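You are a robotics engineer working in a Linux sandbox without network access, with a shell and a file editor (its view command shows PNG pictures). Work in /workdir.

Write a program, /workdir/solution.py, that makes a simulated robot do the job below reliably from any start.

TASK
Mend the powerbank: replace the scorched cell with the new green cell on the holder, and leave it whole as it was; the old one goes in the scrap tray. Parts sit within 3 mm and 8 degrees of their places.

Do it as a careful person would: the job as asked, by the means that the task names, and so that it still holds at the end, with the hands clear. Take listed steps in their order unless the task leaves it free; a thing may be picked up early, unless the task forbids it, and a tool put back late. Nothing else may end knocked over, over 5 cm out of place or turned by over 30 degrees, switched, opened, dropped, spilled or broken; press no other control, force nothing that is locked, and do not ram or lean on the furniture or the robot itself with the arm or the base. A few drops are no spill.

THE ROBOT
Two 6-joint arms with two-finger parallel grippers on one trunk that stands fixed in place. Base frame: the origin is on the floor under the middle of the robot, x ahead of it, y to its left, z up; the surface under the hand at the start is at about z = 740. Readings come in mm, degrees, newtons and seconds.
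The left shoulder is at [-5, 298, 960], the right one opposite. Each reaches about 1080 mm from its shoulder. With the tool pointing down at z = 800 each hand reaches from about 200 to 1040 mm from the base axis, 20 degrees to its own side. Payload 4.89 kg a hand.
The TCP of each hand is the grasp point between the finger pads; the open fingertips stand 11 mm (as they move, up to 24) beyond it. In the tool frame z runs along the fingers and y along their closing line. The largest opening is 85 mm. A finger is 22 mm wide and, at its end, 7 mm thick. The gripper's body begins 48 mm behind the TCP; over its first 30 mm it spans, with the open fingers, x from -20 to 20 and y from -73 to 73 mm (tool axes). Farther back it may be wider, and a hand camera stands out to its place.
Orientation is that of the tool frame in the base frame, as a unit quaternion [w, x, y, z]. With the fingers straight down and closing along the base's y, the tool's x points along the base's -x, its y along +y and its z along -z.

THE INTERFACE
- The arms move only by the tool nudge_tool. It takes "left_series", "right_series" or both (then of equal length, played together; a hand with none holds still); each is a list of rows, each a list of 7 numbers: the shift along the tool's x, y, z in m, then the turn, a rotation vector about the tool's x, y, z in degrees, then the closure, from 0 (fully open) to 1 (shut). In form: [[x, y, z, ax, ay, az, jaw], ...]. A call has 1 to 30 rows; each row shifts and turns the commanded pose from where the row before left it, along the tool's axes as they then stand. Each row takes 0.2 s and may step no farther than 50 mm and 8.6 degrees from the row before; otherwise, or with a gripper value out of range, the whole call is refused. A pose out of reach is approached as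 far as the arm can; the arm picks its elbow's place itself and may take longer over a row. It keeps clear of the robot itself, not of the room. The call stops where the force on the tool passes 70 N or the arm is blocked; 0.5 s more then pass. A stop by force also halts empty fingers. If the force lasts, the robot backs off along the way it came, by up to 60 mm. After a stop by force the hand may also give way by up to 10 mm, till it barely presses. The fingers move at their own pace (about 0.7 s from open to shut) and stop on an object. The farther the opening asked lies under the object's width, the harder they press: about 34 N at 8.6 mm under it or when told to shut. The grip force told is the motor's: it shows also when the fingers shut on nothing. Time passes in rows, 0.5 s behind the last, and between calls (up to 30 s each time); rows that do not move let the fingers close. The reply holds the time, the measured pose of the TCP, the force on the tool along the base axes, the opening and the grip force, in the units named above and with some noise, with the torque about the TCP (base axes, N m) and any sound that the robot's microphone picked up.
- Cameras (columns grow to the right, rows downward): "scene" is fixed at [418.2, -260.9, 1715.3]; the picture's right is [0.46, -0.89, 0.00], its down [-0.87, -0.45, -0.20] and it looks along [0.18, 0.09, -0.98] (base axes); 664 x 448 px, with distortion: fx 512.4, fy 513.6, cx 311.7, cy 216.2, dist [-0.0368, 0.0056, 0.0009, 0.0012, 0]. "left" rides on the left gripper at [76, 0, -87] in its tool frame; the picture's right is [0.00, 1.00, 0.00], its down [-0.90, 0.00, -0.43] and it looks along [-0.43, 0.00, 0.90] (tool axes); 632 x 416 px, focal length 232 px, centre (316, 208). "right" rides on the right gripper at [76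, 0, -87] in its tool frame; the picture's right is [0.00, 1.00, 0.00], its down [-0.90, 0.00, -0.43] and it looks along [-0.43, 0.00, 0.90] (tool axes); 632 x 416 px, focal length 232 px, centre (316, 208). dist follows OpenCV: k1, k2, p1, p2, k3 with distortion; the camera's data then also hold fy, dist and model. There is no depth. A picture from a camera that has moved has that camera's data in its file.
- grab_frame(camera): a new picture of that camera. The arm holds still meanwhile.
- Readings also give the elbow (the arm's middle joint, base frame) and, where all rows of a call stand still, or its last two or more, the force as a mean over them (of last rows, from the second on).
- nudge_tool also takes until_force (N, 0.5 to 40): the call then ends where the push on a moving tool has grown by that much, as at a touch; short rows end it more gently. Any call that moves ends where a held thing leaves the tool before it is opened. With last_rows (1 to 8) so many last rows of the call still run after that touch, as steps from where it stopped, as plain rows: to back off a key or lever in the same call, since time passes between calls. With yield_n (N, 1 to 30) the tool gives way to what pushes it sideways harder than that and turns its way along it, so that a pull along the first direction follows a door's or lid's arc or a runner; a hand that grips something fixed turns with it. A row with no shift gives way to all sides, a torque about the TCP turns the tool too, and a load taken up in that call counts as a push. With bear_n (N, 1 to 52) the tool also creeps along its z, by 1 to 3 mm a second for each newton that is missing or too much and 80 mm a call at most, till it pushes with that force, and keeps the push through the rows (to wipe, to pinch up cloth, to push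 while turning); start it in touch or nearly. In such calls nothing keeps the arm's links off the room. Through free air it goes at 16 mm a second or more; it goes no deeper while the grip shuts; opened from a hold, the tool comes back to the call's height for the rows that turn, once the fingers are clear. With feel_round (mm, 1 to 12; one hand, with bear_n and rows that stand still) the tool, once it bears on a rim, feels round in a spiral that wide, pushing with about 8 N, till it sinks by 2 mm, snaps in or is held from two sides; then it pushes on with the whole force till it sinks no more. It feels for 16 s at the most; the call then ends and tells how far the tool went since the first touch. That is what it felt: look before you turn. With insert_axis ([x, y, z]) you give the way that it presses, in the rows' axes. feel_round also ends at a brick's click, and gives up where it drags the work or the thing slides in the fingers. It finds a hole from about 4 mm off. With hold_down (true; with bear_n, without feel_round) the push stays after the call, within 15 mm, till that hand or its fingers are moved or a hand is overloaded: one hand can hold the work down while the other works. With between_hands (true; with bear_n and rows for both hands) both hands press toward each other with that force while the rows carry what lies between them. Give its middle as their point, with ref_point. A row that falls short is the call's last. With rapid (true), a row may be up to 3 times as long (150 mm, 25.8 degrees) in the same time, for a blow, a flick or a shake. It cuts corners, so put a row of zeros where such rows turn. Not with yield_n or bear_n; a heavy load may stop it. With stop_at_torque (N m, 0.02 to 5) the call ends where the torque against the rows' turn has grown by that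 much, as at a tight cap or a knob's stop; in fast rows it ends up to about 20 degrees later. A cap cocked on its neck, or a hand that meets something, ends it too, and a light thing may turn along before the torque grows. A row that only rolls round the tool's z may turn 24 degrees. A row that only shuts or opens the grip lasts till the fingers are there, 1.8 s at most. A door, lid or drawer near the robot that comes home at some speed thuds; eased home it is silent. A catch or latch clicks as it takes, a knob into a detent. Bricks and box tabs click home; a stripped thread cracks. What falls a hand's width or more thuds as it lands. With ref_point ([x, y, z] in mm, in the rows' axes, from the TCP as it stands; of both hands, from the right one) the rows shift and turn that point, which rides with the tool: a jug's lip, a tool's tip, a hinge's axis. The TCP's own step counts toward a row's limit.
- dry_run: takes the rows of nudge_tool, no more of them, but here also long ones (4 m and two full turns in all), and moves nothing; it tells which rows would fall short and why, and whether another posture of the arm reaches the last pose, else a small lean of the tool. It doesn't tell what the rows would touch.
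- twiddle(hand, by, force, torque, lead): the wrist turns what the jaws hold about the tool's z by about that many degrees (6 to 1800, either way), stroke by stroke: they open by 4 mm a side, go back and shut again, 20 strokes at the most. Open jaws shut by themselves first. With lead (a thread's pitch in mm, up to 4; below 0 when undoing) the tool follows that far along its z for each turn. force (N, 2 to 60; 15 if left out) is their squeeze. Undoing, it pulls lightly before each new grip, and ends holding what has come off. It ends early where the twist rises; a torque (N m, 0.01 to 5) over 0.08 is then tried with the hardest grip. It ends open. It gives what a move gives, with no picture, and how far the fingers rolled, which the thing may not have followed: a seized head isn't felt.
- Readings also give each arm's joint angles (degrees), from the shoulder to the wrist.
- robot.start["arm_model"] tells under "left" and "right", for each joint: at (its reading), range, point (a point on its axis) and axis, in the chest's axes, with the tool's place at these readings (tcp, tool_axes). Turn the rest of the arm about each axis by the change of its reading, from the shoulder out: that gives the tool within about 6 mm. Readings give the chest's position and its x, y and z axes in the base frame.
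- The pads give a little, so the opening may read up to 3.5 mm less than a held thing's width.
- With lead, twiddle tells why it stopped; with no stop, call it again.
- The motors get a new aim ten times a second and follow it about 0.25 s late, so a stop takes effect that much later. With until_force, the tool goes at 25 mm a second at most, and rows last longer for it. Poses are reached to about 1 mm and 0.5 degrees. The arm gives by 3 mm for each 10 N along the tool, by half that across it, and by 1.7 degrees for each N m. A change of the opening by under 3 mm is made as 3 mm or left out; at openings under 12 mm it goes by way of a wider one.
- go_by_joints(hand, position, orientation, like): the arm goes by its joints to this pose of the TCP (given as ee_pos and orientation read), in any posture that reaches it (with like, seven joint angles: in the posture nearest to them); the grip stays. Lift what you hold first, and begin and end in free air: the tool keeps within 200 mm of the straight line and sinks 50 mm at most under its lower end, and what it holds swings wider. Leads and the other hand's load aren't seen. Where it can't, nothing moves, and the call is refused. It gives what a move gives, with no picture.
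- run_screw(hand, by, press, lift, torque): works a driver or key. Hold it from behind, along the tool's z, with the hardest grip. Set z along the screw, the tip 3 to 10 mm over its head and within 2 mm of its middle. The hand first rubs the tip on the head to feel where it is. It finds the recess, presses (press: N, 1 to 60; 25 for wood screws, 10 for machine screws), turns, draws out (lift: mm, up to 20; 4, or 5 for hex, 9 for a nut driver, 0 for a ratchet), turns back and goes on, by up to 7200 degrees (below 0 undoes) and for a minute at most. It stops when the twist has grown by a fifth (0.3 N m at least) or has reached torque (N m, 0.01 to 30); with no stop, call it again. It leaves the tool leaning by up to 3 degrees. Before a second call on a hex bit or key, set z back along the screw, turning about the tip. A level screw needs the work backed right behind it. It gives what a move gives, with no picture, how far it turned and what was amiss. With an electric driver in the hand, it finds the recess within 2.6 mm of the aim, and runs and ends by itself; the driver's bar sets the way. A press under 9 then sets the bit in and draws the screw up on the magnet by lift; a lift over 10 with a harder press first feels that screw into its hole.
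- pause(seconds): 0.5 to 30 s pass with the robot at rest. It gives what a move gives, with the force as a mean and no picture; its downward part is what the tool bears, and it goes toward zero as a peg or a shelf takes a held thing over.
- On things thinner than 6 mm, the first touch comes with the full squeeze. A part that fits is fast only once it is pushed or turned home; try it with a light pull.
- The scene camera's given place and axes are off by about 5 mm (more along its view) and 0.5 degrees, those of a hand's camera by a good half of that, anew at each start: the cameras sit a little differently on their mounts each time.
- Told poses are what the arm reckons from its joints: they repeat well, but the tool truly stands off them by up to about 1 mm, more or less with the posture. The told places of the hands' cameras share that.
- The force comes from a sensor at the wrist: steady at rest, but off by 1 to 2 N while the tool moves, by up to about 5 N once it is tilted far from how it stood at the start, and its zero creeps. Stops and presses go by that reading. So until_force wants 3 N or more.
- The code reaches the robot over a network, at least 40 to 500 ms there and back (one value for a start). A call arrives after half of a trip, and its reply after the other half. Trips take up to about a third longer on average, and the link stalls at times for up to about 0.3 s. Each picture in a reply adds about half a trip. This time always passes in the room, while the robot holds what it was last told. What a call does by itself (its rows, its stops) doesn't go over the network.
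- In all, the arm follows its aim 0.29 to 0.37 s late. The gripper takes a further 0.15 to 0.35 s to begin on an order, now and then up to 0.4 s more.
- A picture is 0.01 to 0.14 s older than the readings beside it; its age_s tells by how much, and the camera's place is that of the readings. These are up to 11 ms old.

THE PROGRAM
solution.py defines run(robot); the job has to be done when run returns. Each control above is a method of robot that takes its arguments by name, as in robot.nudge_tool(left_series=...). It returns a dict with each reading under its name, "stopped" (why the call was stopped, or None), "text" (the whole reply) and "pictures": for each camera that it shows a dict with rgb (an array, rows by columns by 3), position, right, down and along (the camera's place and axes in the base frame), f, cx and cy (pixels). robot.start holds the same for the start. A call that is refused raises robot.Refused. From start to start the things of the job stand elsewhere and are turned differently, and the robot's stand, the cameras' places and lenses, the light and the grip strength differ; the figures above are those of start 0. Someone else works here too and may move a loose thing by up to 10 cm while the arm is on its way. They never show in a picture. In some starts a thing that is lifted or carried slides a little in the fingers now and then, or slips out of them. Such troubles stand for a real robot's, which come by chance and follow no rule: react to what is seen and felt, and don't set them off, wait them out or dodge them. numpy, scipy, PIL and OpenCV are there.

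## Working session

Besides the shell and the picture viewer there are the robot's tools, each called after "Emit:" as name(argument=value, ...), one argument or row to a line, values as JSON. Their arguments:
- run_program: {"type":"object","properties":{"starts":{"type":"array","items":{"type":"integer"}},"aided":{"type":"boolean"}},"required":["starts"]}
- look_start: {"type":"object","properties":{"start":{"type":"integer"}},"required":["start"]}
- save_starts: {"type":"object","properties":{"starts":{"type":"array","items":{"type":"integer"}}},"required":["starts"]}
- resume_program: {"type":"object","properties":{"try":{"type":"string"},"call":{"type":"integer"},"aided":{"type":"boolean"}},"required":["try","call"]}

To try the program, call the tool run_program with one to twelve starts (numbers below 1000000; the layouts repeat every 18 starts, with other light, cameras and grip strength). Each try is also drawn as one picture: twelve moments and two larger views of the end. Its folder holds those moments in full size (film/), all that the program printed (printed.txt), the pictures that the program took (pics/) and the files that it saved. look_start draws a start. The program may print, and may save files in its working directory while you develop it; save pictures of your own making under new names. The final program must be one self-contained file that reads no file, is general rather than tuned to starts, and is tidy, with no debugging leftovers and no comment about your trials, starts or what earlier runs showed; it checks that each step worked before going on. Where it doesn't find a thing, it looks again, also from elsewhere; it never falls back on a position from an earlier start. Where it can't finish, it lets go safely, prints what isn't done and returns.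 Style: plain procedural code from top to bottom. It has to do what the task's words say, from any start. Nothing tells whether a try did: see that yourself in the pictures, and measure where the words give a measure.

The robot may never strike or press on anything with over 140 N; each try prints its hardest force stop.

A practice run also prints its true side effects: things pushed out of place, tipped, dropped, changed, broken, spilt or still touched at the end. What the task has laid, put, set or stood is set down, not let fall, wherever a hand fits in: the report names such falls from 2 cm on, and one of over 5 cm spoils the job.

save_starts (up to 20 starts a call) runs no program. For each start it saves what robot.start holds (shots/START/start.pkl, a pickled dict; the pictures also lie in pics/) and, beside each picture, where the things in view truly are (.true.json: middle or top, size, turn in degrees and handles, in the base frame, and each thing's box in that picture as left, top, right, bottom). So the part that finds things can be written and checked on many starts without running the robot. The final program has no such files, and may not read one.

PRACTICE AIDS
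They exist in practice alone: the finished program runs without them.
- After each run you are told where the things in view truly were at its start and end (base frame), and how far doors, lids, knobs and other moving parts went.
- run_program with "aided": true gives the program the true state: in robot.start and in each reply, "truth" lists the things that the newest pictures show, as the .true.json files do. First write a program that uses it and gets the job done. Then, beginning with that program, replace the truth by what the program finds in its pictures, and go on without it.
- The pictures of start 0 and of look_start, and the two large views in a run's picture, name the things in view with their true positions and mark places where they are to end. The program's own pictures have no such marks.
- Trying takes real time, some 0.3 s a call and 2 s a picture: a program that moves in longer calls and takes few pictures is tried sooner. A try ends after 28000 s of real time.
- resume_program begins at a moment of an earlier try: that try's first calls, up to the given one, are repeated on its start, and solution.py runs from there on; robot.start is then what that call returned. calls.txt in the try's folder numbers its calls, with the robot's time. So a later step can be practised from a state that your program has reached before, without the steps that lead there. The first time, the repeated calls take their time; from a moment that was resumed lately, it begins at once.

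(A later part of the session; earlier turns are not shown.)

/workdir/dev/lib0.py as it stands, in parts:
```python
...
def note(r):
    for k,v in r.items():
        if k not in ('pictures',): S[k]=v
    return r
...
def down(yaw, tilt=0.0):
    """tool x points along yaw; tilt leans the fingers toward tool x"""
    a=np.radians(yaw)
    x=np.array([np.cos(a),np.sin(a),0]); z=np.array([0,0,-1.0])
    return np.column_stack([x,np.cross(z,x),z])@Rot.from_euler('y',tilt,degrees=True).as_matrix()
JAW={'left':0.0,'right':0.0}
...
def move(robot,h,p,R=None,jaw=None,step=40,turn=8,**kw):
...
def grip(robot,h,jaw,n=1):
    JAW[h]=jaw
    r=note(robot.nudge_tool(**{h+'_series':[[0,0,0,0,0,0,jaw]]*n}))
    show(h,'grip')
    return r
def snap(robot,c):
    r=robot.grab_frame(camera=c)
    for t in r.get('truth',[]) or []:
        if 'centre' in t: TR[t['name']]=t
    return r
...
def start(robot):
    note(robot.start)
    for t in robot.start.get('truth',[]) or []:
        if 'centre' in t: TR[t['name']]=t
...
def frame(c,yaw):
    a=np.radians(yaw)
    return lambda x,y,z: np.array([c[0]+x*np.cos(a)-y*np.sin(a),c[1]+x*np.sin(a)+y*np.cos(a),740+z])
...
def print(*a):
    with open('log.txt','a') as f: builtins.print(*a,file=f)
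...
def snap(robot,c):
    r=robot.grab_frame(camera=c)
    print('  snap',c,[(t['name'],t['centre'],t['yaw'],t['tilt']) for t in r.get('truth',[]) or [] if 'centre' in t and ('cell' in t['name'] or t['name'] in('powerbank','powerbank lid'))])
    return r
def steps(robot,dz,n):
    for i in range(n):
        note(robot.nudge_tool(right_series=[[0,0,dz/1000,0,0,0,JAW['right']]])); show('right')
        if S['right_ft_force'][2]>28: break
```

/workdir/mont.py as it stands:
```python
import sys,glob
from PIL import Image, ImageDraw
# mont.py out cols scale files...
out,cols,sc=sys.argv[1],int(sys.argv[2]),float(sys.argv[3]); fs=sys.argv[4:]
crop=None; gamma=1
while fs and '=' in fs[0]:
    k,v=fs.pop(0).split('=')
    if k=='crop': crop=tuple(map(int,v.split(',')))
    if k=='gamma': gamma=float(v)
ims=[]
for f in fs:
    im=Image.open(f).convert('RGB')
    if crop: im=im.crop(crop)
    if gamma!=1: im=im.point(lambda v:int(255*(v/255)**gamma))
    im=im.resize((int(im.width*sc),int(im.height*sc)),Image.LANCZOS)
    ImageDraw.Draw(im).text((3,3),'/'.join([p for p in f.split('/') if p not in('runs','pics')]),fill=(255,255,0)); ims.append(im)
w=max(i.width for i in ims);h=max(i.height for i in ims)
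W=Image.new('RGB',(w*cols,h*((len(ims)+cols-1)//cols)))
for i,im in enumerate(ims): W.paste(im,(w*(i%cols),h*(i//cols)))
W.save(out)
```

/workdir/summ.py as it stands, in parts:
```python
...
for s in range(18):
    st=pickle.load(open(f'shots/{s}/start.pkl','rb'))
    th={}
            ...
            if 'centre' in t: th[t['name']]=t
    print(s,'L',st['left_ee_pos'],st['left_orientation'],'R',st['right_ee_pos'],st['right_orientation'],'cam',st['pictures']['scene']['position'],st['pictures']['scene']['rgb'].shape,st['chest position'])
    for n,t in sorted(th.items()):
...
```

```bash
cd /workdir && R=runs/005_start0/pics; cat runs/005_start0/log.txt | cut -c1-260;tail -2 runs/005_start0/calls.txt; python3 mont.py view/a.png 3 2 crop=186,60,446,320 gamma=0.8 $(ls $R/*left.png $R/*right.png | sort | sed -n '3p;4p;5p;7p;8p;9p')
```

```text
move->[ 490.3 -145.8  795. ] 98.7 r [490.8, -145.3, 795.2] F [0.3, 0.4, -1.0] w 21.5 0.1 []
move->[ 490.3 -145.8  788. ] 99.9 r [490.2, -146.4, 787.5] F [0.1, -0.1, -0.1] w 21.5 0.1 []
  snap left [('powerbank', [499.0, -126.0, 755.0], -74.0, 0), ('green cell', [517.0, -139.0, 751.0], -74.0, 6), ('green cell', [661.0, -405.0, 749.0], 96.0, 0), ('cell clamp', [600.0, -216.0, 752.0], -73.0, 0), ('powerbank lid', [640.0, -111.0, 752.0], -74.0, 
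  snap right [('powerbank', [499.0, -126.0, 755.0], -74.0, 0), ('green cell', [517.0, -138.0, 751.0], -74.0, 6), ('green cell', [661.0, -405.0, 749.0], 96.0, 0), ('cell clamp', [600.0, -216.0, 752.0], -73.0, 0), ('powerbank lid', [640.0, -111.0, 752.0], -74.0,
move->[ 490.3 -145.8  768. ] 103.6 r [489.6, -145.5, 772.7] F [-0.7, -0.2, 0.0] w 21.1 0.0 ['stopped in row 10 (right hand): the force on the tool changed by as mu']
  snap left [('powerbank', [500.0, -126.0, 755.0], -74.0, 0), ('green cell', [519.0, -138.0, 751.0], -74.0, 34), ('green cell', [661.0, -405.0, 749.0], 96.0, 0), ('cell clamp', [600.0, -216.0, 752.0], -73.0, 0), ('powerbank lid', [640.0, -111.0, 752.0], -74.0,
  snap right [('powerbank', [500.0, -126.0, 755.0], -74.0, 0), ('green cell', [519.0, -138.0, 751.0], -74.0, 33), ('green cell', [661.0, -405.0, 749.0], 96.0, 0), ('cell clamp', [600.0, -216.0, 752.0], -73.0, 0), ('powerbank lid', [640.0, -111.0, 752.0], -74.0
 105.6 r [489.8, -145.3, 773.7] F [0.1, 0.2, 0.0] w 21.5 0.1 []
grip 107.2 r [489.9, -145.3, 773.9] F [0.7, 0.3, 0.1] w 17.8 33.8 []
  snap left [('powerbank', [499.0, -126.0, 755.0], -74.0, 0), ('green cell', [518.0, -138.0, 752.0], -74.0, 34), ('green cell', [661.0, -405.0, 749.0], 96.0, 0), ('cell clamp', [600.0, -216.0, 752.0], -73.0, 0), ('powerbank lid', [640.0, -111.0, 752.0], -74.0,
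 108.7 r [490.0, -145.3, 773.9] F [0.3, 0.3, -0.1] w 17.8 33.9 []
 109.9 r [490.1, -145.3, 775.5] F [0.0, 0.1, -1.0] w 17.8 33.8 []
 111.0 r [490.1, -145.5, 776.4] F [-0.1, 0.0, -1.3] w 17.8 33.3 []
 112.1 r [490.2, -145.3, 777.2] F [-0.2, 0.2, -1.3] w 17.8 33.7 []
 113.3 r [490.2, -145.2, 778.0] F [0.3, 0.1, -1.0] w 17.8 33.6 []
 114.4 r [490.2, -145.4, 778.9] F [0.1, 0.2, -1.4] w 17.8 34.2 []
 115.6 r [490.0, -145.2, 780.0] F [0.5, 0.3, -1.3] w 17.8 33.6 []
move->[ 490.3 -145.8  840. ] 116.9 r [490.1, -145.4, 840.2] F [0.3, -0.2, -1.2] w 17.8 34.4 []
  snap left [('powerbank', [500.0, -126.0, 755.0], -74.0, 0), ('green cell', [519.0, -138.0, 752.0], -74.0, 34), ('green cell', [661.0, -405.0, 749.0], 96.0, 0), ('cell clamp', [600.0, -216.0, 752.0], -73.0, 0), ('powerbank lid', [640.0, -111.0, 752.0], -74.0,
  snap right [('powerbank', [500.0, -126.0, 755.0], -74.0, 0), ('green cell', [519.0, -138.0, 752.0], -74.0, 34), ('green cell', [661.0, -405.0, 749.0], 96.0, 0), ('cell clamp', [600.0, -216.0, 752.0], -73.0, 0), ('powerbank lid', [640.0, -111.0, 752.0], -74.0
move->[ 697 -275  840] 120.1 r [697.6, -276.1, 840.0] F [0.1, 0.2, -1.1] w 17.8 33.8 []
move->[ 697 -275  785] 121.4 r [696.2, -274.4, 784.7] F [0.0, 0.2, -0.5] w 17.8 33.5 []
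move->[ 697 -275  765] 123.6 r [697.2, -274.8, 775.5] F [-0.2, 0.3, 0.3] w 17.8 33.8 ['stopped in row 7 (right hand): the force on the tool changed by as muc']
grip 125.1 r [697.1, -274.8, 775.5] F [-0.2, 0.1, 0.0] w 29.6 0.0 []
move->[ 697 -275  840] 126.5 r [696.9, -274.9, 839.4] F [0.3, 0.1, -0.4] w 29.6 0.0 []
  snap left [('powerbank', [500.0, -126.0, 755.0], -74.0, 0), ('green cell', [519.0, -138.0, 752.0], -74.0, 34), ('green cell', [661.0, -405.0, 749.0], 96.0, 0), ('cell clamp', [600.0, -216.0, 752.0], -73.0, 0), ('powerbank lid', [640.0, -111.0, 752.0], -74.0,
move->[ 499.1 -125.6  790. ] 129.3 r [498.7, -125.3, 790.9] F [0.7, 0.4, -0.3] w 29.6 0.0 []
  snap right [('powerbank', [500.0, -126.0, 755.0], -74.0, 0), ('green cell', [519.0, -138.0, 752.0], -74.0, 34), ('green cell', [661.0, -405.0, 749.0], 96.0, 0), ('cell clamp', [600.0, -216.0, 752.0], -73.0, 0), ('powerbank lid', [640.0, -111.0, 752.0], -74.0
move->[ 503.8 -141.9  840. ] 131.0 r [503.4, -142.8, 840.7] F [0.0, 0.1, -0.6] w 29.6 0.0 []
move->[ 661 -405  840] 133.9 r [572.1, -254.6, 840.5] F [0.1, 0.6, -0.4] w 42.9 0.1 ['right hand out of reach, approached as far as the arm can: row 10 (row']
  snap right [('powerbank', [500.0, -126.0, 755.0], -74.0, 0), ('green cell', [519.0, -138.0, 752.0], -74.0, 34), ('green cell', [661.0, -405.0, 749.0], 96.0, 0), ('cell clamp', [600.0, -216.0, 752.0], -73.0, 0), ('powerbank lid', [640.0, -111.0, 752.0], -74.0
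106 133.9 s nudge_tool
107 134.2 s grab_frame
```

View /workdir/view/a.png

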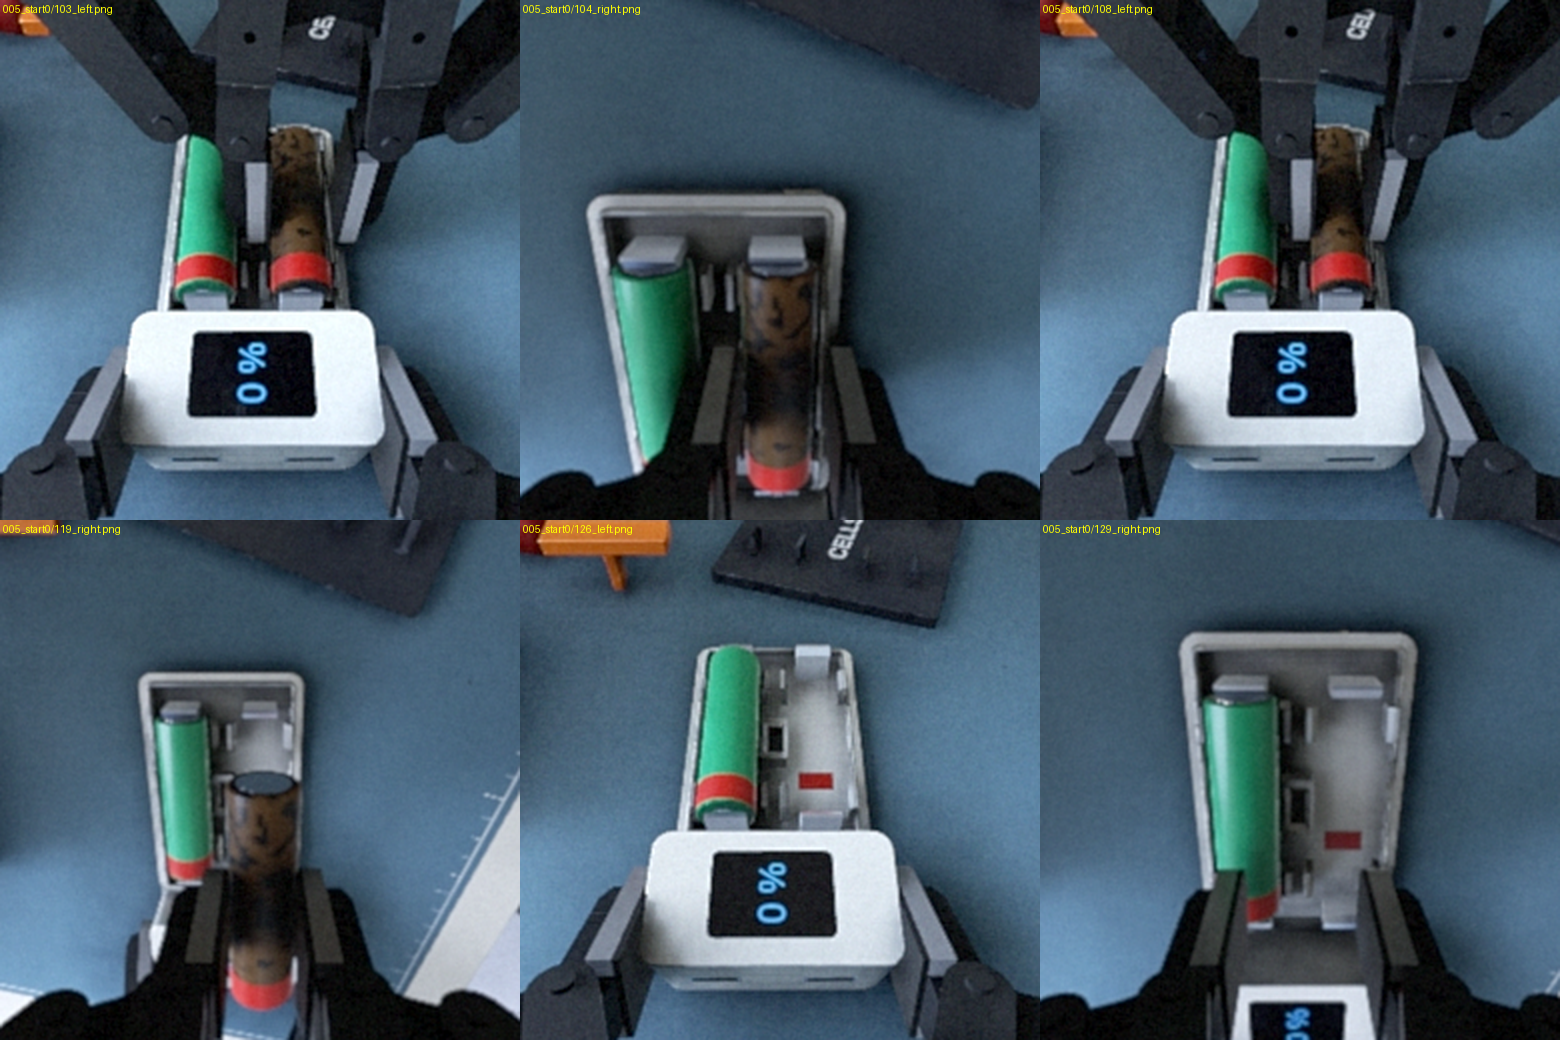

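```bash
cd /workdir && cat > ortho.py <<'E'
import pickle,numpy as np,cv2,json
def project(pic,P):
    d=P-pic['position']; z=d@pic['along']; x=d@pic['right']/z; y=d@pic['down']/z
    if 'dist' in pic:
        k1,k2,p1,p2,k3=pic['dist']; r=x*x+y*y; g=1+k1*r+k2*r*r+k3*r**3
        x,y=x*g+2*p1*x*y+p2*(r+2*x*x), y*g+p1*(r+2*y*y)+2*p2*x*y
    return pic['cx']+pic['f']*x, pic['cy']+pic.get('fy',pic['f'])*y
xs=np.arange(1200,200,-3.);ys=np.arange(300,-750,-3.)
X,Y=np.meshgrid(xs,ys,indexing='ij');P=np.stack([X,Y,X*0+740],-1)
T=[]
for s in range(18):
    st=pickle.load(open(f'shots/{s}/start.pkl','rb'));pic=st['pictures']['scene']
    u,v=project(pic,P);im=cv2.remap(pic['rgb'],u.astype('f'),v.astype('f'),cv2.INTER_LINEAR)
    for x in range(300,1200,100):
        for y in range(-700,300,100): cv2.circle(im,(int((300-y)/3),int((1200-x)/3)),1,(255,255,0) if y else (255,0,255),-1)
    cv2.putText(im,str(s),(5,20),0,.7,(255,255,0),2);T.append(im)
    print(s,[(c,p['f'],p['cx'],p['cy'],p['rgb'].shape[:2],'dist' in p) for c,p in st['pictures'].items() if c!='scene'])
cv2.imwrite('view/a.png',np.vstack([np.hstack(T[i:i+6]) for i in (0,6,12)])[...,::-1])
E
python3 ortho.py | head -6
```

```text
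0 [('right', 232.2, 316.0, 208.0, (416, 632), False), ('left', 232.2, 316.0, 208.0, (416, 632), False)]
1 [('right', 232.2, 316.0, 208.0, (416, 632), False), ('left', 232.2, 316.0, 208.0, (416, 632), False)]
2 [('right', 232.2, 316.0, 208.0, (416, 632), False), ('left', 232.2, 316.0, 208.0, (416, 632), False)]
3 [('right', 232.2, 316.0, 208.0, (416, 632), False), ('left', 232.2, 316.0, 208.0, (416, 632), False)]
4 [('right', 232.2, 316.0, 208.0, (416, 632), False), ('left', 232.2, 316.0, 208.0, (416, 632), False)]
5 [('right', 232.2, 316.0, 208.0, (416, 632), False), ('left', 232.2, 316.0, 208.0, (416, 632), False)]
```

View /workdir/view/a.png

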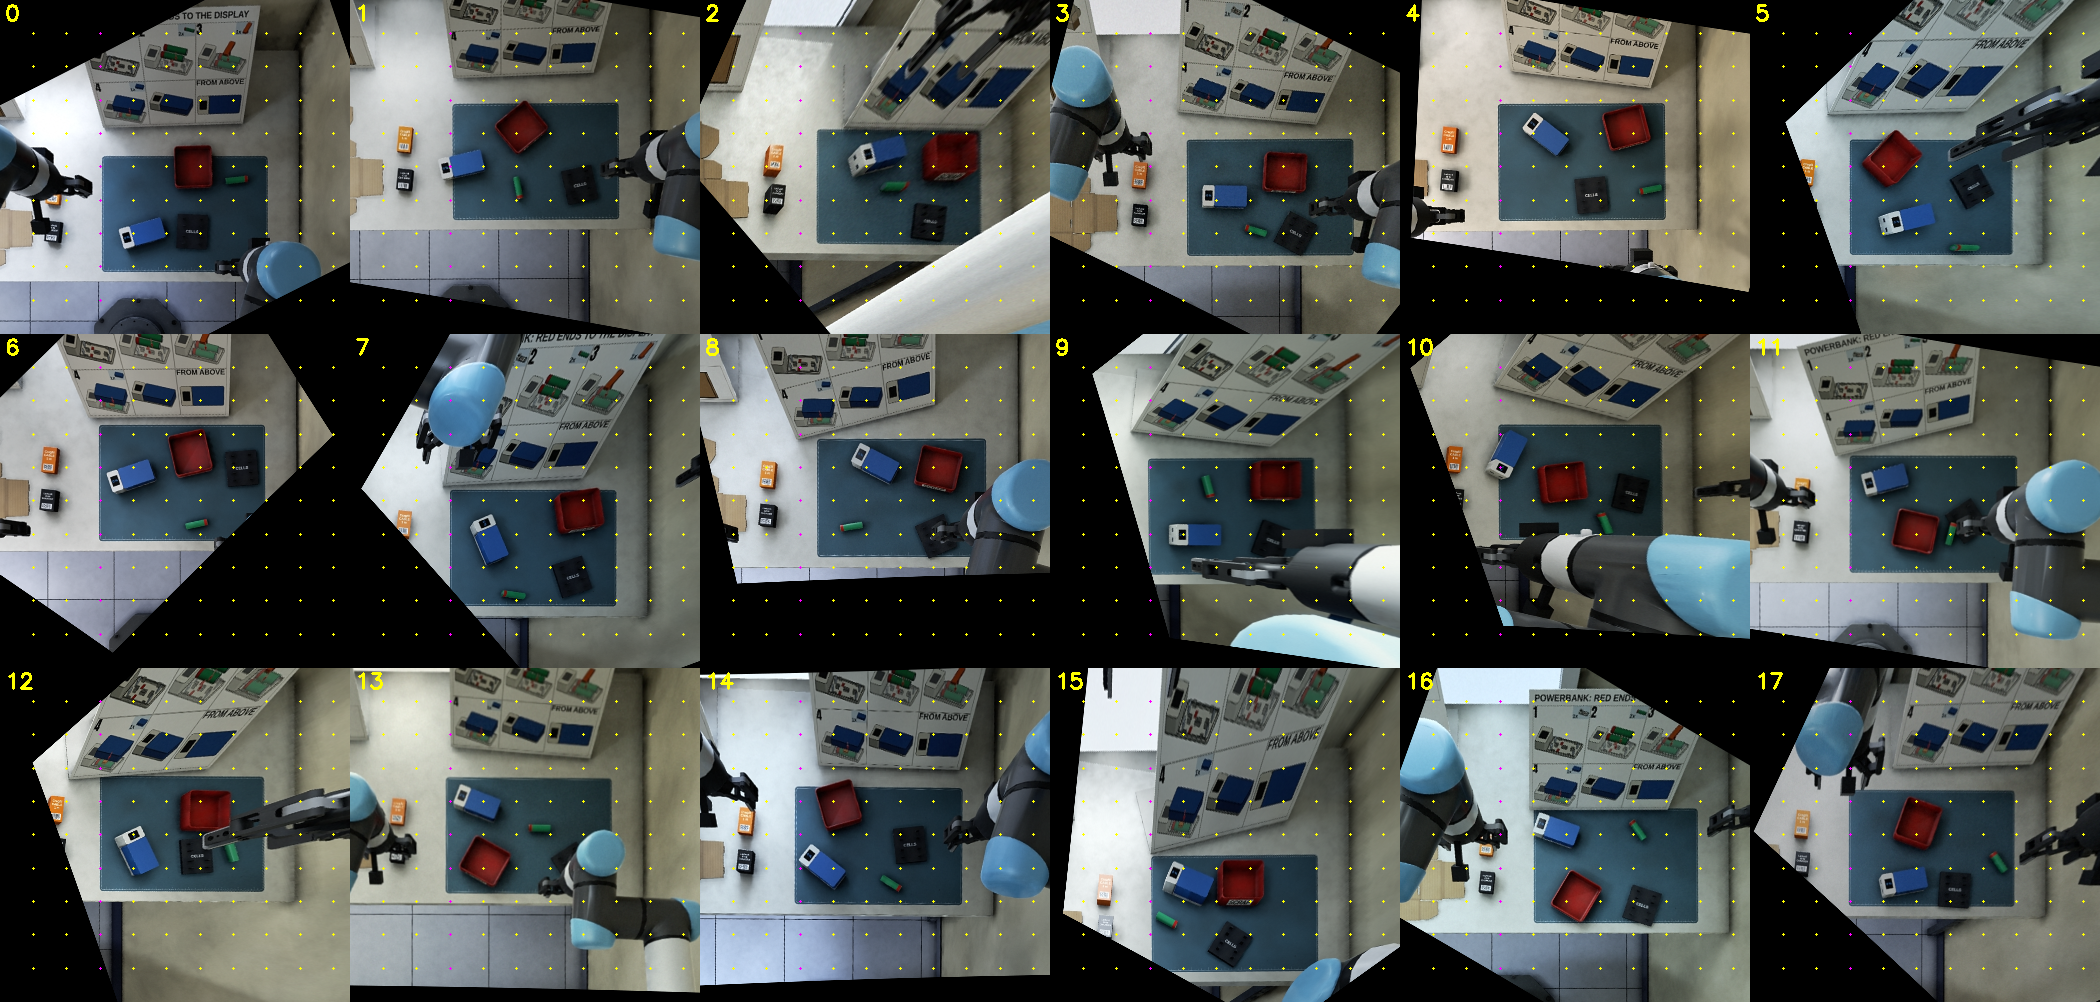

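```bash
cd /workdir && sed -i "s/print('  snap',c,.*/print('  snap',c,*['%s%s %d %d;'%(t['name'].split()[-1][:5],[int(v) for v in t['centre']],t['yaw'],t['tilt']) for t in r.get('truth',[]) or [] if 'centre' in t and ('cell' in t['name'] or t['name'] in('powerbank','powerbank lid'))])/" dev/lib0.py && cat > dev/e5.py <<'E'
def run(robot):
    start(robot); JAW['left']=1.0; JAW['right']=0.65
    yaw=-74; P=frame([499.3,-125.6],yaw)
    move(robot,'right',[600,-300,840],down(-170),jaw=0.5)
    move(robot,'right',[661,-405,840],down(96),jaw=0.5)
    snap(robot,'right')
    move(robot,'right',[661,-405,800],down(96),jaw=0.6)
    move(robot,'right',[661,-405,770],down(96),step=5,until_force=4)
    grip(robot,'right',1.0)
    move(robot,'right',[661,-405,820],down(96))
    snap(robot,'right')
    move(robot,'right',[600,-300,820],down(-170))
    move(robot,'right',P(17,-14,80),down(yaw))
    move(robot,'right',P(17,-14,56),down(yaw))
    snap(robot,'left'); snap(robot,'right')
    move(robot,'right',P(17,-14,28),down(yaw),step=2,until_force=4)
    snap(robot,'left')
    grip(robot,'right',0.755)
    move(robot,'right',P(17,-14,80),down(yaw),step=10)
    snap(robot,'left')
    move(robot,'right',[600,-215.5,820],down(yaw),jaw=0.2)
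    move(robot,'right',[600,-215.5,773.5],down(yaw),step=10)
    grip(robot,'right',1.0)
    move(robot,'right',[600,-215.5,820],down(yaw))
    move(robot,'right',P(17,0,80),down(yaw))
    move(robot,'right',P(17,0,50),down(yaw))
    snap(robot,'left'); snap(robot,'right')
    move(robot,'right',P(17,0,30),down(yaw),step=1,until_force=3)
    steps(robot,1.5,10)
    snap(robot,'left')
    steps(robot,-2,3)
    grip(robot,'right',0.2)
    move(robot,'right',P(17,0,80),down(yaw))
    snap(robot,'left')
    move(robot,'right',[640,-110.5,820],down(yaw),jaw=0.0)
    move(robot,'right',[640,-110.5,767],down(yaw),step=10)
    grip(robot,'right',1.0)
    move(robot,'right',[640,-110.5,820],down(yaw))
    move(robot,'right',P(17,0,80),down(yaw))
    move(robot,'right',P(17,0,62),down(yaw))
    snap(robot,'left'); snap(robot,'right')
    move(robot,'right',P(17,0,26),down(yaw),step=2,until_force=3)
    steps(robot,1.5,10)
    snap(robot,'left')
    steps(robot,-2,3)
    grip(robot,'right',0.0)
    move(robot,'right',P(17,0,100),down(yaw))
    snap(robot,'left'); snap(robot,'right')
E
cat dev/lib0.py dev/e5.py > solution.py
```

```text
(no output)
```

Emit:
resume_program(
  try="005_start0",
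  call=105,
  aided=true,
)

```text
start 0: the program ran to its end; ended at 229 s after 69 calls; force stops 0; side effects: bank is still touched; picture: runs/006_start0/film.png
truly, at the start (base frame, mm): powerbank middle [500.0, -126.0, 755.0], turned -74.0 degrees; green cell middle [661.0, -405.0, 749.0], turned 96.0 degrees; powerbank lid middle [504.0, -142.0, 758.0], turned -74.0 degrees; scrap tray top [697.0, -275.0, 743.0], turned -178.0 degrees; black charger box middle [505.0, 140.0, 753.0], turned -96.0 degrees; holder middle [507.0, -272.0, 747.0], turned -93.0 degrees; orange cable box middle [625.0, 140.0, 749.0], turned -96.0 degrees; brown mailer right inner wall middle [515.0, 241.0, 741.0], turned to 0.0 degrees (shut 90.0, open 0.0); brown mailer right wall top middle [515.0, 275.0, 741.0], turned to 0.0 degrees (shut 90.0, open 0.0); scrap tray middle [697.0, -275.0, 754.0], turned 2.0 degrees; brown mailer right outer wall middle [515.0, 310.0, 741.0], turned to -0.0 degrees (shut 90.0, open 0.0); brown mailer right back ear middle [604.0, 319.0, 741.0], turned to -0.0 degrees (shut 90.0, open 0.0)
truly, at the end (base frame, mm): powerbank middle [500.0, -126.0, 755.0], turned -74.0 degrees; powerbank lid middle [505.0, -142.0, 758.0], turned -74.0 degrees; scorched cell middle [698.0, -276.0, 753.0], turned -88.0 degrees; scrap tray top [697.0, -275.0, 743.0], turned -178.0 degrees; holder middle [507.0, -272.0, 747.0], turned -93.0 degrees; black charger box middle [505.0, 140.0, 753.0], turned -96.0 degrees; scrap tray middle [697.0, -275.0, 754.0], turned 2.0 degrees; orange cable box middle [625.0, 140.0, 749.0], turned -96.0 degrees; brown mailer right inner wall middle [515.0, 241.0, 741.0], turned to 0.0 degrees (shut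 90.0, open 0.0); brown mailer right wall top middle [515.0, 275.0, 741.0], turned to 0.0 degrees (shut 90.0, open 0.0); brown mailer right outer wall middle [515.0, 310.0, 741.0], turned to -0.0 degrees (shut 90.0, open 0.0); brown mailer right front ear middle [426.0, 319.0, 741.0], turned to -0.0 degrees (shut 90.0, open 0.0); brown mailer right back ear middle [604.0, 319.0, 741.0], turned to -0.0 degrees (shut 90.0, open 0.0); powerbank leaflet middle [921.0, -211.0, 873.0], turned -88.0 degrees
truly, parts that move: brown mailer right inner wall turns from 90 (shut) to 0 (open) degrees: 0 at the start, 0 to 0 on the way, 0 at the end; brown mailer right wall top turns from 90 (shut) to 0 (open) degrees: 0 at the start, 0 to 0 on the way, 0 at the end; brown mailer right outer wall turns from 90 (shut) to 0 (open) degrees: -0 at the start, -0 to -0 on the way, -0 at the end; brown mailer right back ear turns from 90 (shut) to 0 (open) degrees: -0 at the start, -0 to -0 on the way, -0 at the end; brown mailer right front ear turns from 90 (shut) to 0 (open) degrees: -0 at the start, -0 to -0 on the way, -0 at the end
```

```bash
cd /workdir; R=runs/006_start0/pics; cat runs/006_start0/log.txt | sed 's/: the force on the tool.*//' | grep -v -E "^move.*(820|840)\.? ?\] " | cut -c1-190; python3 mont.py view/a.png 4 1.7 crop=186,40,446,320 gamma=0.8 $(ls $R/*left.png $R/*right.png | sort | sed -n '3p;4p;6p;7p;10p;11p;12p;14p')
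```

```text
  snap right power[500, -126, 755] -74 0; cell[519, -138, 752] -74 34; cell[661, -405, 749] 96 0; clamp[600, -216, 752] -73 0; lid[640, -111, 752] -74 0; cell[698, -276, 753] -88 1;
move->[ 661 -405  800] 139.8 r [660.7, -404.7, 800.7] F [0.2, 0.0, -0.4] w 33.7 0.0 []
move->[ 661 -405  770] 142.2 r [661.1, -404.8, 769.7] F [0.0, 0.4, -0.3] w 33.7 0.0 []
grip 143.8 r [661.2, -404.9, 769.7] F [-0.1, 0.1, -0.1] w 18.1 33.4 []
  snap right power[500, -126, 755] -74 0; cell[519, -138, 752] -74 34; cell[660, -405, 799] 96 1; clamp[600, -216, 752] -73 0; lid[640, -111, 752] -74 0; cell[698, -276, 753] -88 1;
move->[ 490.5 -145.8  796. ] 153.6 r [489.9, -146.3, 796.4] F [0.6, 0.1, -0.6] w 18.1 33.9 []
  snap left power[500, -126, 755] -74 0; cell[519, -138, 752] -74 33; cell[490, -146, 776] -74 1; clamp[600, -216, 752] -73 0; lid[640, -111, 752] -74 0; cell[698, -276, 753] -88 1;
  snap right power[500, -126, 755] -74 0; cell[519, -138, 752] -74 33; cell[490, -146, 776] -74 1; clamp[600, -216, 752] -73 0; lid[640, -111, 752] -74 0; cell[698, -276, 753] -88 1;
move->[ 490.5 -145.8  768. ] 158.1 r [490.4, -146.3, 772.9] F [0.4, 0.3, 0.6] w 18.1 33.8 ['stopped in row 15 (right hand)
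  snap left power[500, -126, 755] -74 0; cell[519, -138, 752] -74 33; cell[490, -146, 752] -74 1; clamp[600, -216, 752] -73 0; lid[640, -111, 752] -74 0; cell[698, -276, 753] -88 1;
grip 160.1 r [490.3, -146.3, 773.0] F [-0.7, 0.0, 0.5] w 20.4 0.1 []
  snap left power[500, -126, 755] -74 0; cell[519, -138, 751] -74 34; cell[490, -146, 751] -74 1; clamp[600, -216, 752] -73 0; lid[640, -111, 752] -74 0; cell[698, -276, 753] -88 1;
move->[ 600.  -215.5  773.5] 166.7 r [600.2, -215.2, 773.3] F [-0.1, 0.1, 0.0] w 68.5 0.0 []
grip 168.8 r [600.2, -215.2, 773.4] F [-0.3, 0.1, 0.1] w 52.2 34.1 []
move->[ 504.  -141.9  790. ] 173.0 r [503.1, -142.7, 790.4] F [0.1, 0.3, -0.4] w 52.2 33.8 []
  snap left power[500, -126, 755] -74 0; cell[519, -138, 751] -74 34; cell[490, -146, 751] -74 1; clamp[503, -143, 769] -74 1; lid[640, -111, 752] -74 0; cell[698, -276, 753] -88 1;
  snap right power[500, -126, 755] -74 0; cell[519, -138, 751] -74 34; cell[490, -146, 751] -74 1; clamp[503, -143, 769] -74 1; lid[640, -111, 752] -74 0; cell[698, -276, 753] -88 1;
move->[ 504.  -141.9  770. ] 177.2 r [503.8, -142.2, 780.1] F [0.3, -0.1, 0.0] w 52.2 33.6 ['stopped in row 12 (right hand)
 178.3 r [504.1, -142.0, 780.0] F [0.0, 0.4, 2.1] w 52.2 33.6 []
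 179.4 r [504.1, -141.9, 779.9] F [-1.4, 0.0, 7.6] w 52.2 33.4 []
 180.5 r [504.0, -141.9, 777.2] F [-0.9, -0.1, 5.8] w 52.2 34.0 []
 181.6 r [504.1, -141.9, 777.1] F [-0.7, -0.4, 8.3] w 52.2 33.4 []
 182.8 r [504.1, -141.9, 777.1] F [0.9, 0.5, 10.3] w 52.2 34.6 []
 183.9 r [504.3, -141.8, 777.0] F [-1.7, -0.9, 13.2] w 52.2 33.6 []
 185.0 r [504.4, -141.7, 775.8] F [-0.7, 0.9, 15.9] w 52.2 34.0 ['heard: snap']
 186.2 r [504.4, -141.7, 775.7] F [-0.6, 0.1, 18.2] w 52.2 33.5 []
 187.3 r [504.4, -141.6, 775.7] F [-1.7, -0.4, 23.2] w 52.2 33.7 []
 188.4 r [504.6, -141.6, 775.4] F [-2.4, -0.8, 25.8] w 52.2 33.4 []
  snap left power[500, -126, 755] -74 0; cell[519, -138, 751] -74 34; cell[490, -146, 751] -74 1; clamp[505, -142, 755] -74 0; lid[640, -111, 752] -74 0; cell[698, -276, 753] -88 1;
 189.9 r [504.7, -141.5, 775.4] F [-1.5, -0.3, 20.8] w 52.2 34.0 []
 191.1 r [504.7, -141.5, 775.5] F [0.0, 0.2, 15.6] w 52.2 34.0 []
 192.2 r [504.7, -141.6, 775.5] F [1.0, 0.9, 10.6] w 52.2 34.0 []
grip 194.4 r [504.5, -141.6, 775.5] F [0.1, -0.2, -0.1] w 68.5 0.0 []
  snap left power[500, -126, 755] -74 0; cell[519, -138, 751] -74 34; cell[490, -146, 751] -74 1; clamp[505, -142, 755] -74 0; lid[640, -111, 752] -74 0; cell[698, -276, 753] -88 1;
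move->[ 640.  -110.5  767. ] 200.0 r [639.9, -110.2, 767.4] F [-0.1, -0.1, 0.1] w 85.1 0.0 []
grip 202.4 r [640.0, -110.1, 767.8] F [-0.3, -0.2, 0.1] w 59.9 33.2 []
move->[ 504.  -141.9  802. ] 206.6 r [504.4, -142.3, 802.3] F [0.1, -0.1, -0.4] w 59.9 33.7 []
  snap left power[500, -126, 755] -74 0; cell[519, -138, 751] -74 34; cell[490, -146, 751] -74 1; clamp[505, -142, 755] -74 0; lid[504, -143, 786] -74 1; cell[698, -276, 753] -88 1;
  snap right power[500, -126, 755] -74 0; cell[519, -138, 751] -74 34; cell[490, -146, 751] -74 1; clamp[505, -142, 755] -74 0; lid[504, -143, 786] -74 0; cell[698, -276, 753] -88 1;
move->[ 504.  -141.9  766. ] 211.7 r [504.2, -142.2, 775.1] F [0.3, 0.6, 0.4] w 59.9 33.8 ['stopped in row 17 (right hand)
 212.8 r [504.2, -142.2, 775.0] F [-0.5, 0.3, 2.6] w 59.9 33.7 []
 213.9 r [504.4, -142.1, 774.9] F [-1.2, -0.3, 7.5] w 59.9 34.2 []
 215.0 r [504.7, -141.9, 774.8] F [-1.8, -0.5, 10.2] w 59.9 33.5 []
 216.1 r [505.0, -141.4, 774.5] F [-1.5, 0.3, 14.7] w 59.9 33.4 []
 217.2 r [504.4, -141.6, 773.8] F [-1.8, 0.4, 15.5] w 59.9 33.5 ['heard: snap']
 218.4 r [504.6, -141.5, 773.8] F [-4.7, -2.0, 21.1] w 59.9 34.4 []
 219.5 r [504.7, -141.5, 773.8] F [-4.0, 1.9, 23.3] w 59.9 33.8 []
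 220.7 r [504.8, -141.5, 773.7] F [-4.3, -1.4, 28.2] w 59.9 33.4 []
  snap left power[500, -126, 755] -74 0; cell[519, -138, 751] -74 34; cell[491, -146, 751] -74 1; clamp[505, -142, 755] -73 0; lid[505, -142, 758] -73 0; cell[698, -276, 753] -88 1;
 222.2 r [504.9, -141.4, 773.7] F [-3.0, -1.0, 23.3] w 59.9 34.2 []
 223.3 r [504.9, -141.4, 773.8] F [-1.8, -0.4, 18.0] w 59.9 33.5 []
 224.4 r [504.8, -141.5, 773.8] F [-1.7, 2.8, 13.0] w 59.9 33.6 []
grip 226.8 r [504.6, -141.6, 773.9] F [0.2, -0.1, 0.1] w 84.7 0.1 []
  snap left power[500, -126, 755] -74 0; cell[519, -138, 751] -74 34; cell[490, -146, 751] -74 1; clamp[505, -142, 755] -74 0; lid[505, -142, 758] -74 0; cell[698, -276, 753] -88 1;
  snap right power[500, -126, 755] -74 0; cell[519, -138, 751] -74 34; cell[490, -146, 751] -74 1; clamp[505, -142, 755] -74 0; lid[505, -142, 758] -74 0; cell[698, -276, 753] -88 1;
```

View /workdir/view/a.png

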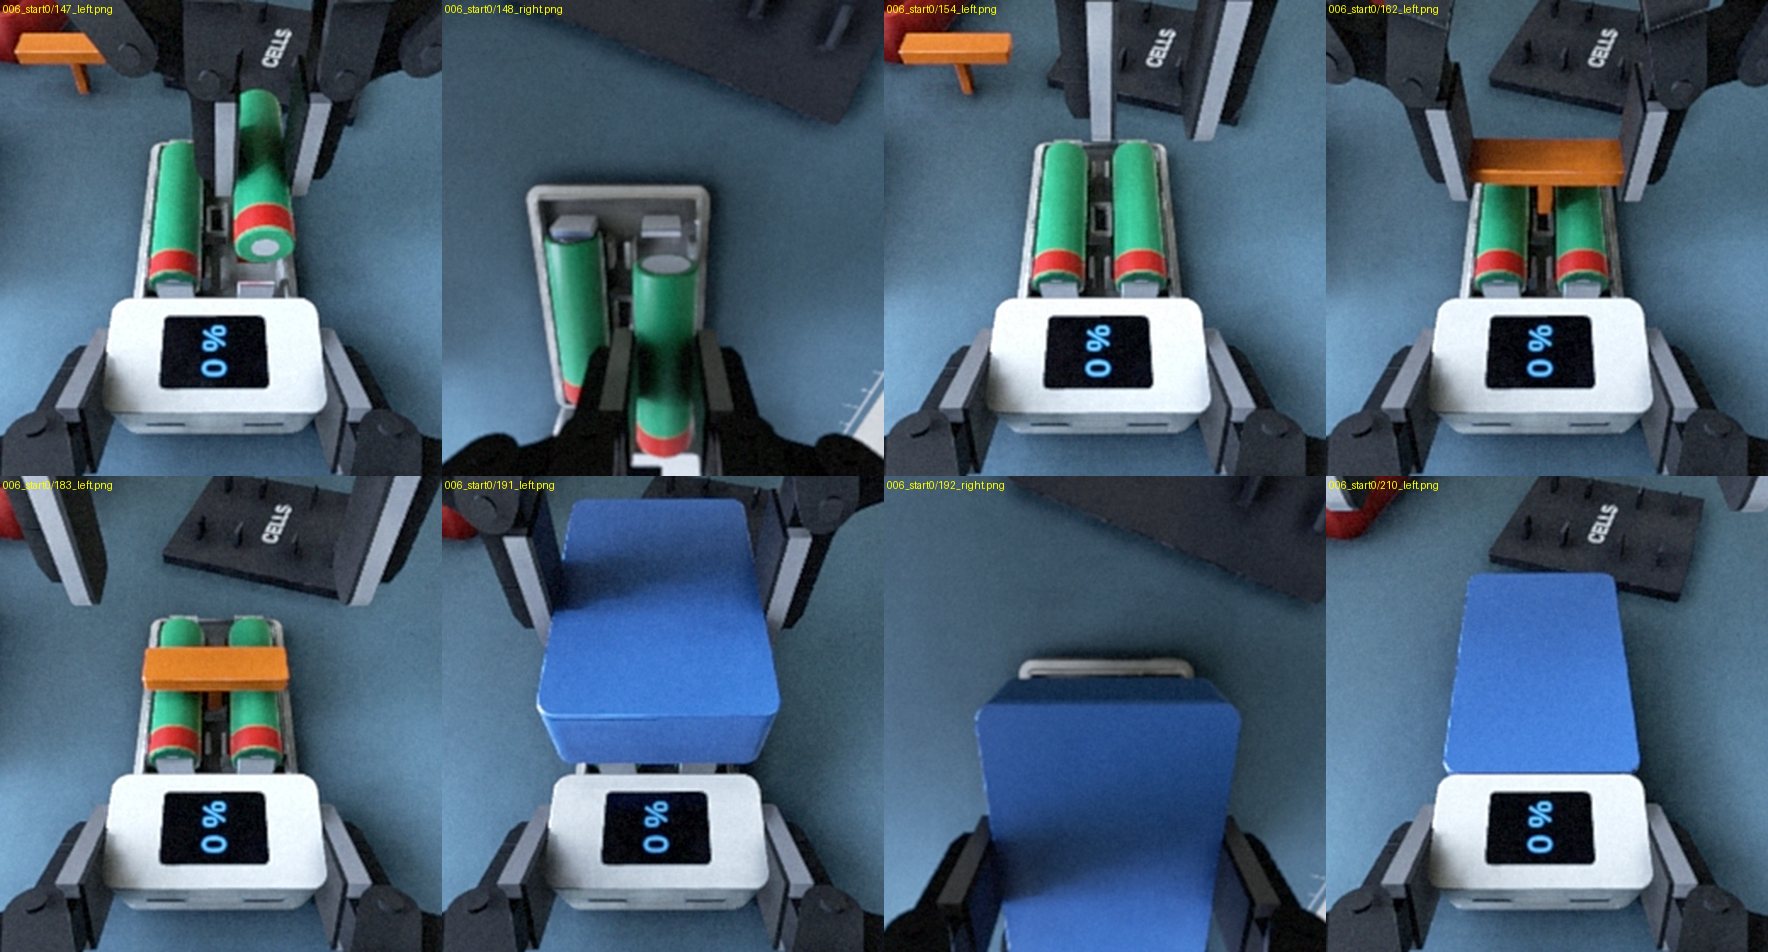

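Emit:
save_starts(
  starts=[18,19,20,21,22,23,24,25,26,27,28,29,30,31,32,33,34,35],
)

```text
shots/18: start.pkl, pics/000_scene.true.json, pics/000_right.true.json, pics/000_left.true.json
shots/19: start.pkl, pics/000_scene.true.json, pics/000_right.true.json, pics/000_left.true.json
shots/20: start.pkl, pics/000_scene.true.json, pics/000_right.true.json, pics/000_left.true.json
shots/21: start.pkl, pics/000_scene.true.json, pics/000_right.true.json, pics/000_left.true.json
shots/22: start.pkl, pics/000_scene.true.json, pics/000_right.true.json, pics/000_left.true.json
shots/23: start.pkl, pics/000_scene.true.json, pics/000_right.true.json, pics/000_left.true.json
shots/24: start.pkl, pics/000_scene.true.json, pics/000_right.true.json, pics/000_left.true.json
shots/25: start.pkl, pics/000_scene.true.json, pics/000_right.true.json, pics/000_left.true.json
shots/26: start.pkl, pics/000_scene.true.json, pics/000_right.true.json, pics/000_left.true.json
shots/27: start.pkl, pics/000_scene.true.json, pics/000_right.true.json, pics/000_left.true.json
shots/28: start.pkl, pics/000_scene.true.json, pics/000_right.true.json, pics/000_left.true.json
shots/29: start.pkl, pics/000_scene.true.json, pics/000_right.true.json, pics/000_left.true.json
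shots/30: start.pkl, pics/000_scene.true.json, pics/000_right.true.json, pics/000_left.true.json
shots/31: start.pkl, pics/000_scene.true.json, pics/000_right.true.json, pics/000_left.true.json
shots/32: start.pkl, pics/000_scene.true.json, pics/000_right.true.json, pics/000_left.true.json
shots/33: start.pkl, pics/000_scene.true.json, pics/000_right.true.json, pics/000_left.true.json
shots/34: start.pkl, pics/000_scene.true.json, pics/000_right.true.json, pics/000_left.true.json
shots/35: start.pkl, pics/000_scene.true.json, pics/000_right.true.json, pics/000_left.true.json
```

```bash
cd /workdir && cat > cols.py <<'E'
import pickle,numpy as np,cv2,json
exec(open('ortho.py').read().split('xs=')[0])
def truth(s):
    th={}
    for c in ['scene','left','right']:
        for t in json.load(open(f'shots/{s}/pics/000_{c}.true.json'))['things']:
            if 'centre' in t: th[t['name']]=t
    return th
D={}
for s in range(36):
    st=pickle.load(open(f'shots/{s}/start.pkl','rb'));th=truth(s)
    if s>=18: print(s,th['powerbank']['centre'],th['powerbank']['yaw'],th['green cell']['centre'],th['green cell']['yaw'],end=' | ') if s<22 else 0
    for c,pic in st['pictures'].items():
        names=[t['name'] for t in json.load(open(f'shots/{s}/pics/000_{c}.true.json'))['things']]
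        im=cv2.GaussianBlur(pic['rgb'].astype('f'),(0,0),.8)
        for lab,n,off in [('lid','powerbank lid',(0,0,12)),('white','powerbank',(-47,22,15)),('green','green cell',(5,0,4)),('tray','scrap tray',(0,0,0)),('holder','holder',(0,25,-2)),('mat','green cell',(0,35,-9))]:
            if n not in names: continue
            t=th[n];a=np.radians(t['yaw']);p=np.array(t['centre'])+[off[0]*np.cos(a)-off[1]*np.sin(a),off[0]*np.sin(a)+off[1]*np.cos(a),off[2]]
            u,v=project(pic,p)
            if 0<u<630 and 0<v<(250 if c!='scene' else 446): D.setdefault(lab,[]).append(im[int(v),int(u)])
print()
np.set_printoptions(precision=2,suppress=True,linewidth=200)
for k,v in D.items():
    v=np.array(v);L=np.log(v+8)
    q=[2,10,50,90,98]
    print(k,len(v),'G',np.percentile(v[:,1],q).round(),'r',np.percentile(L[:,0]-L[:,1],q),'b',np.percentile(L[:,2]-L[:,1],q))
E
python3 cols.py; python3 mont.py view/a.png 4 0.75 $(for s in 19 21 22 24 25 27 29 30 31 33 34 35; do echo shots/$s/pics/000_right.png; done)
```

```text
Traceback (most recent call last):
  File "/workdir/cols.py", line 18, in <module>
    t=th[n];a=np.radians(t['yaw']);p=np.array(t['centre'])+[off[0]*np.cos(a)-off[1]*np.sin(a),off[0]*np.sin(a)+off[1]*np.cos(a),off[2]]
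      ~~^^^
KeyError: 'scrap tray'
```

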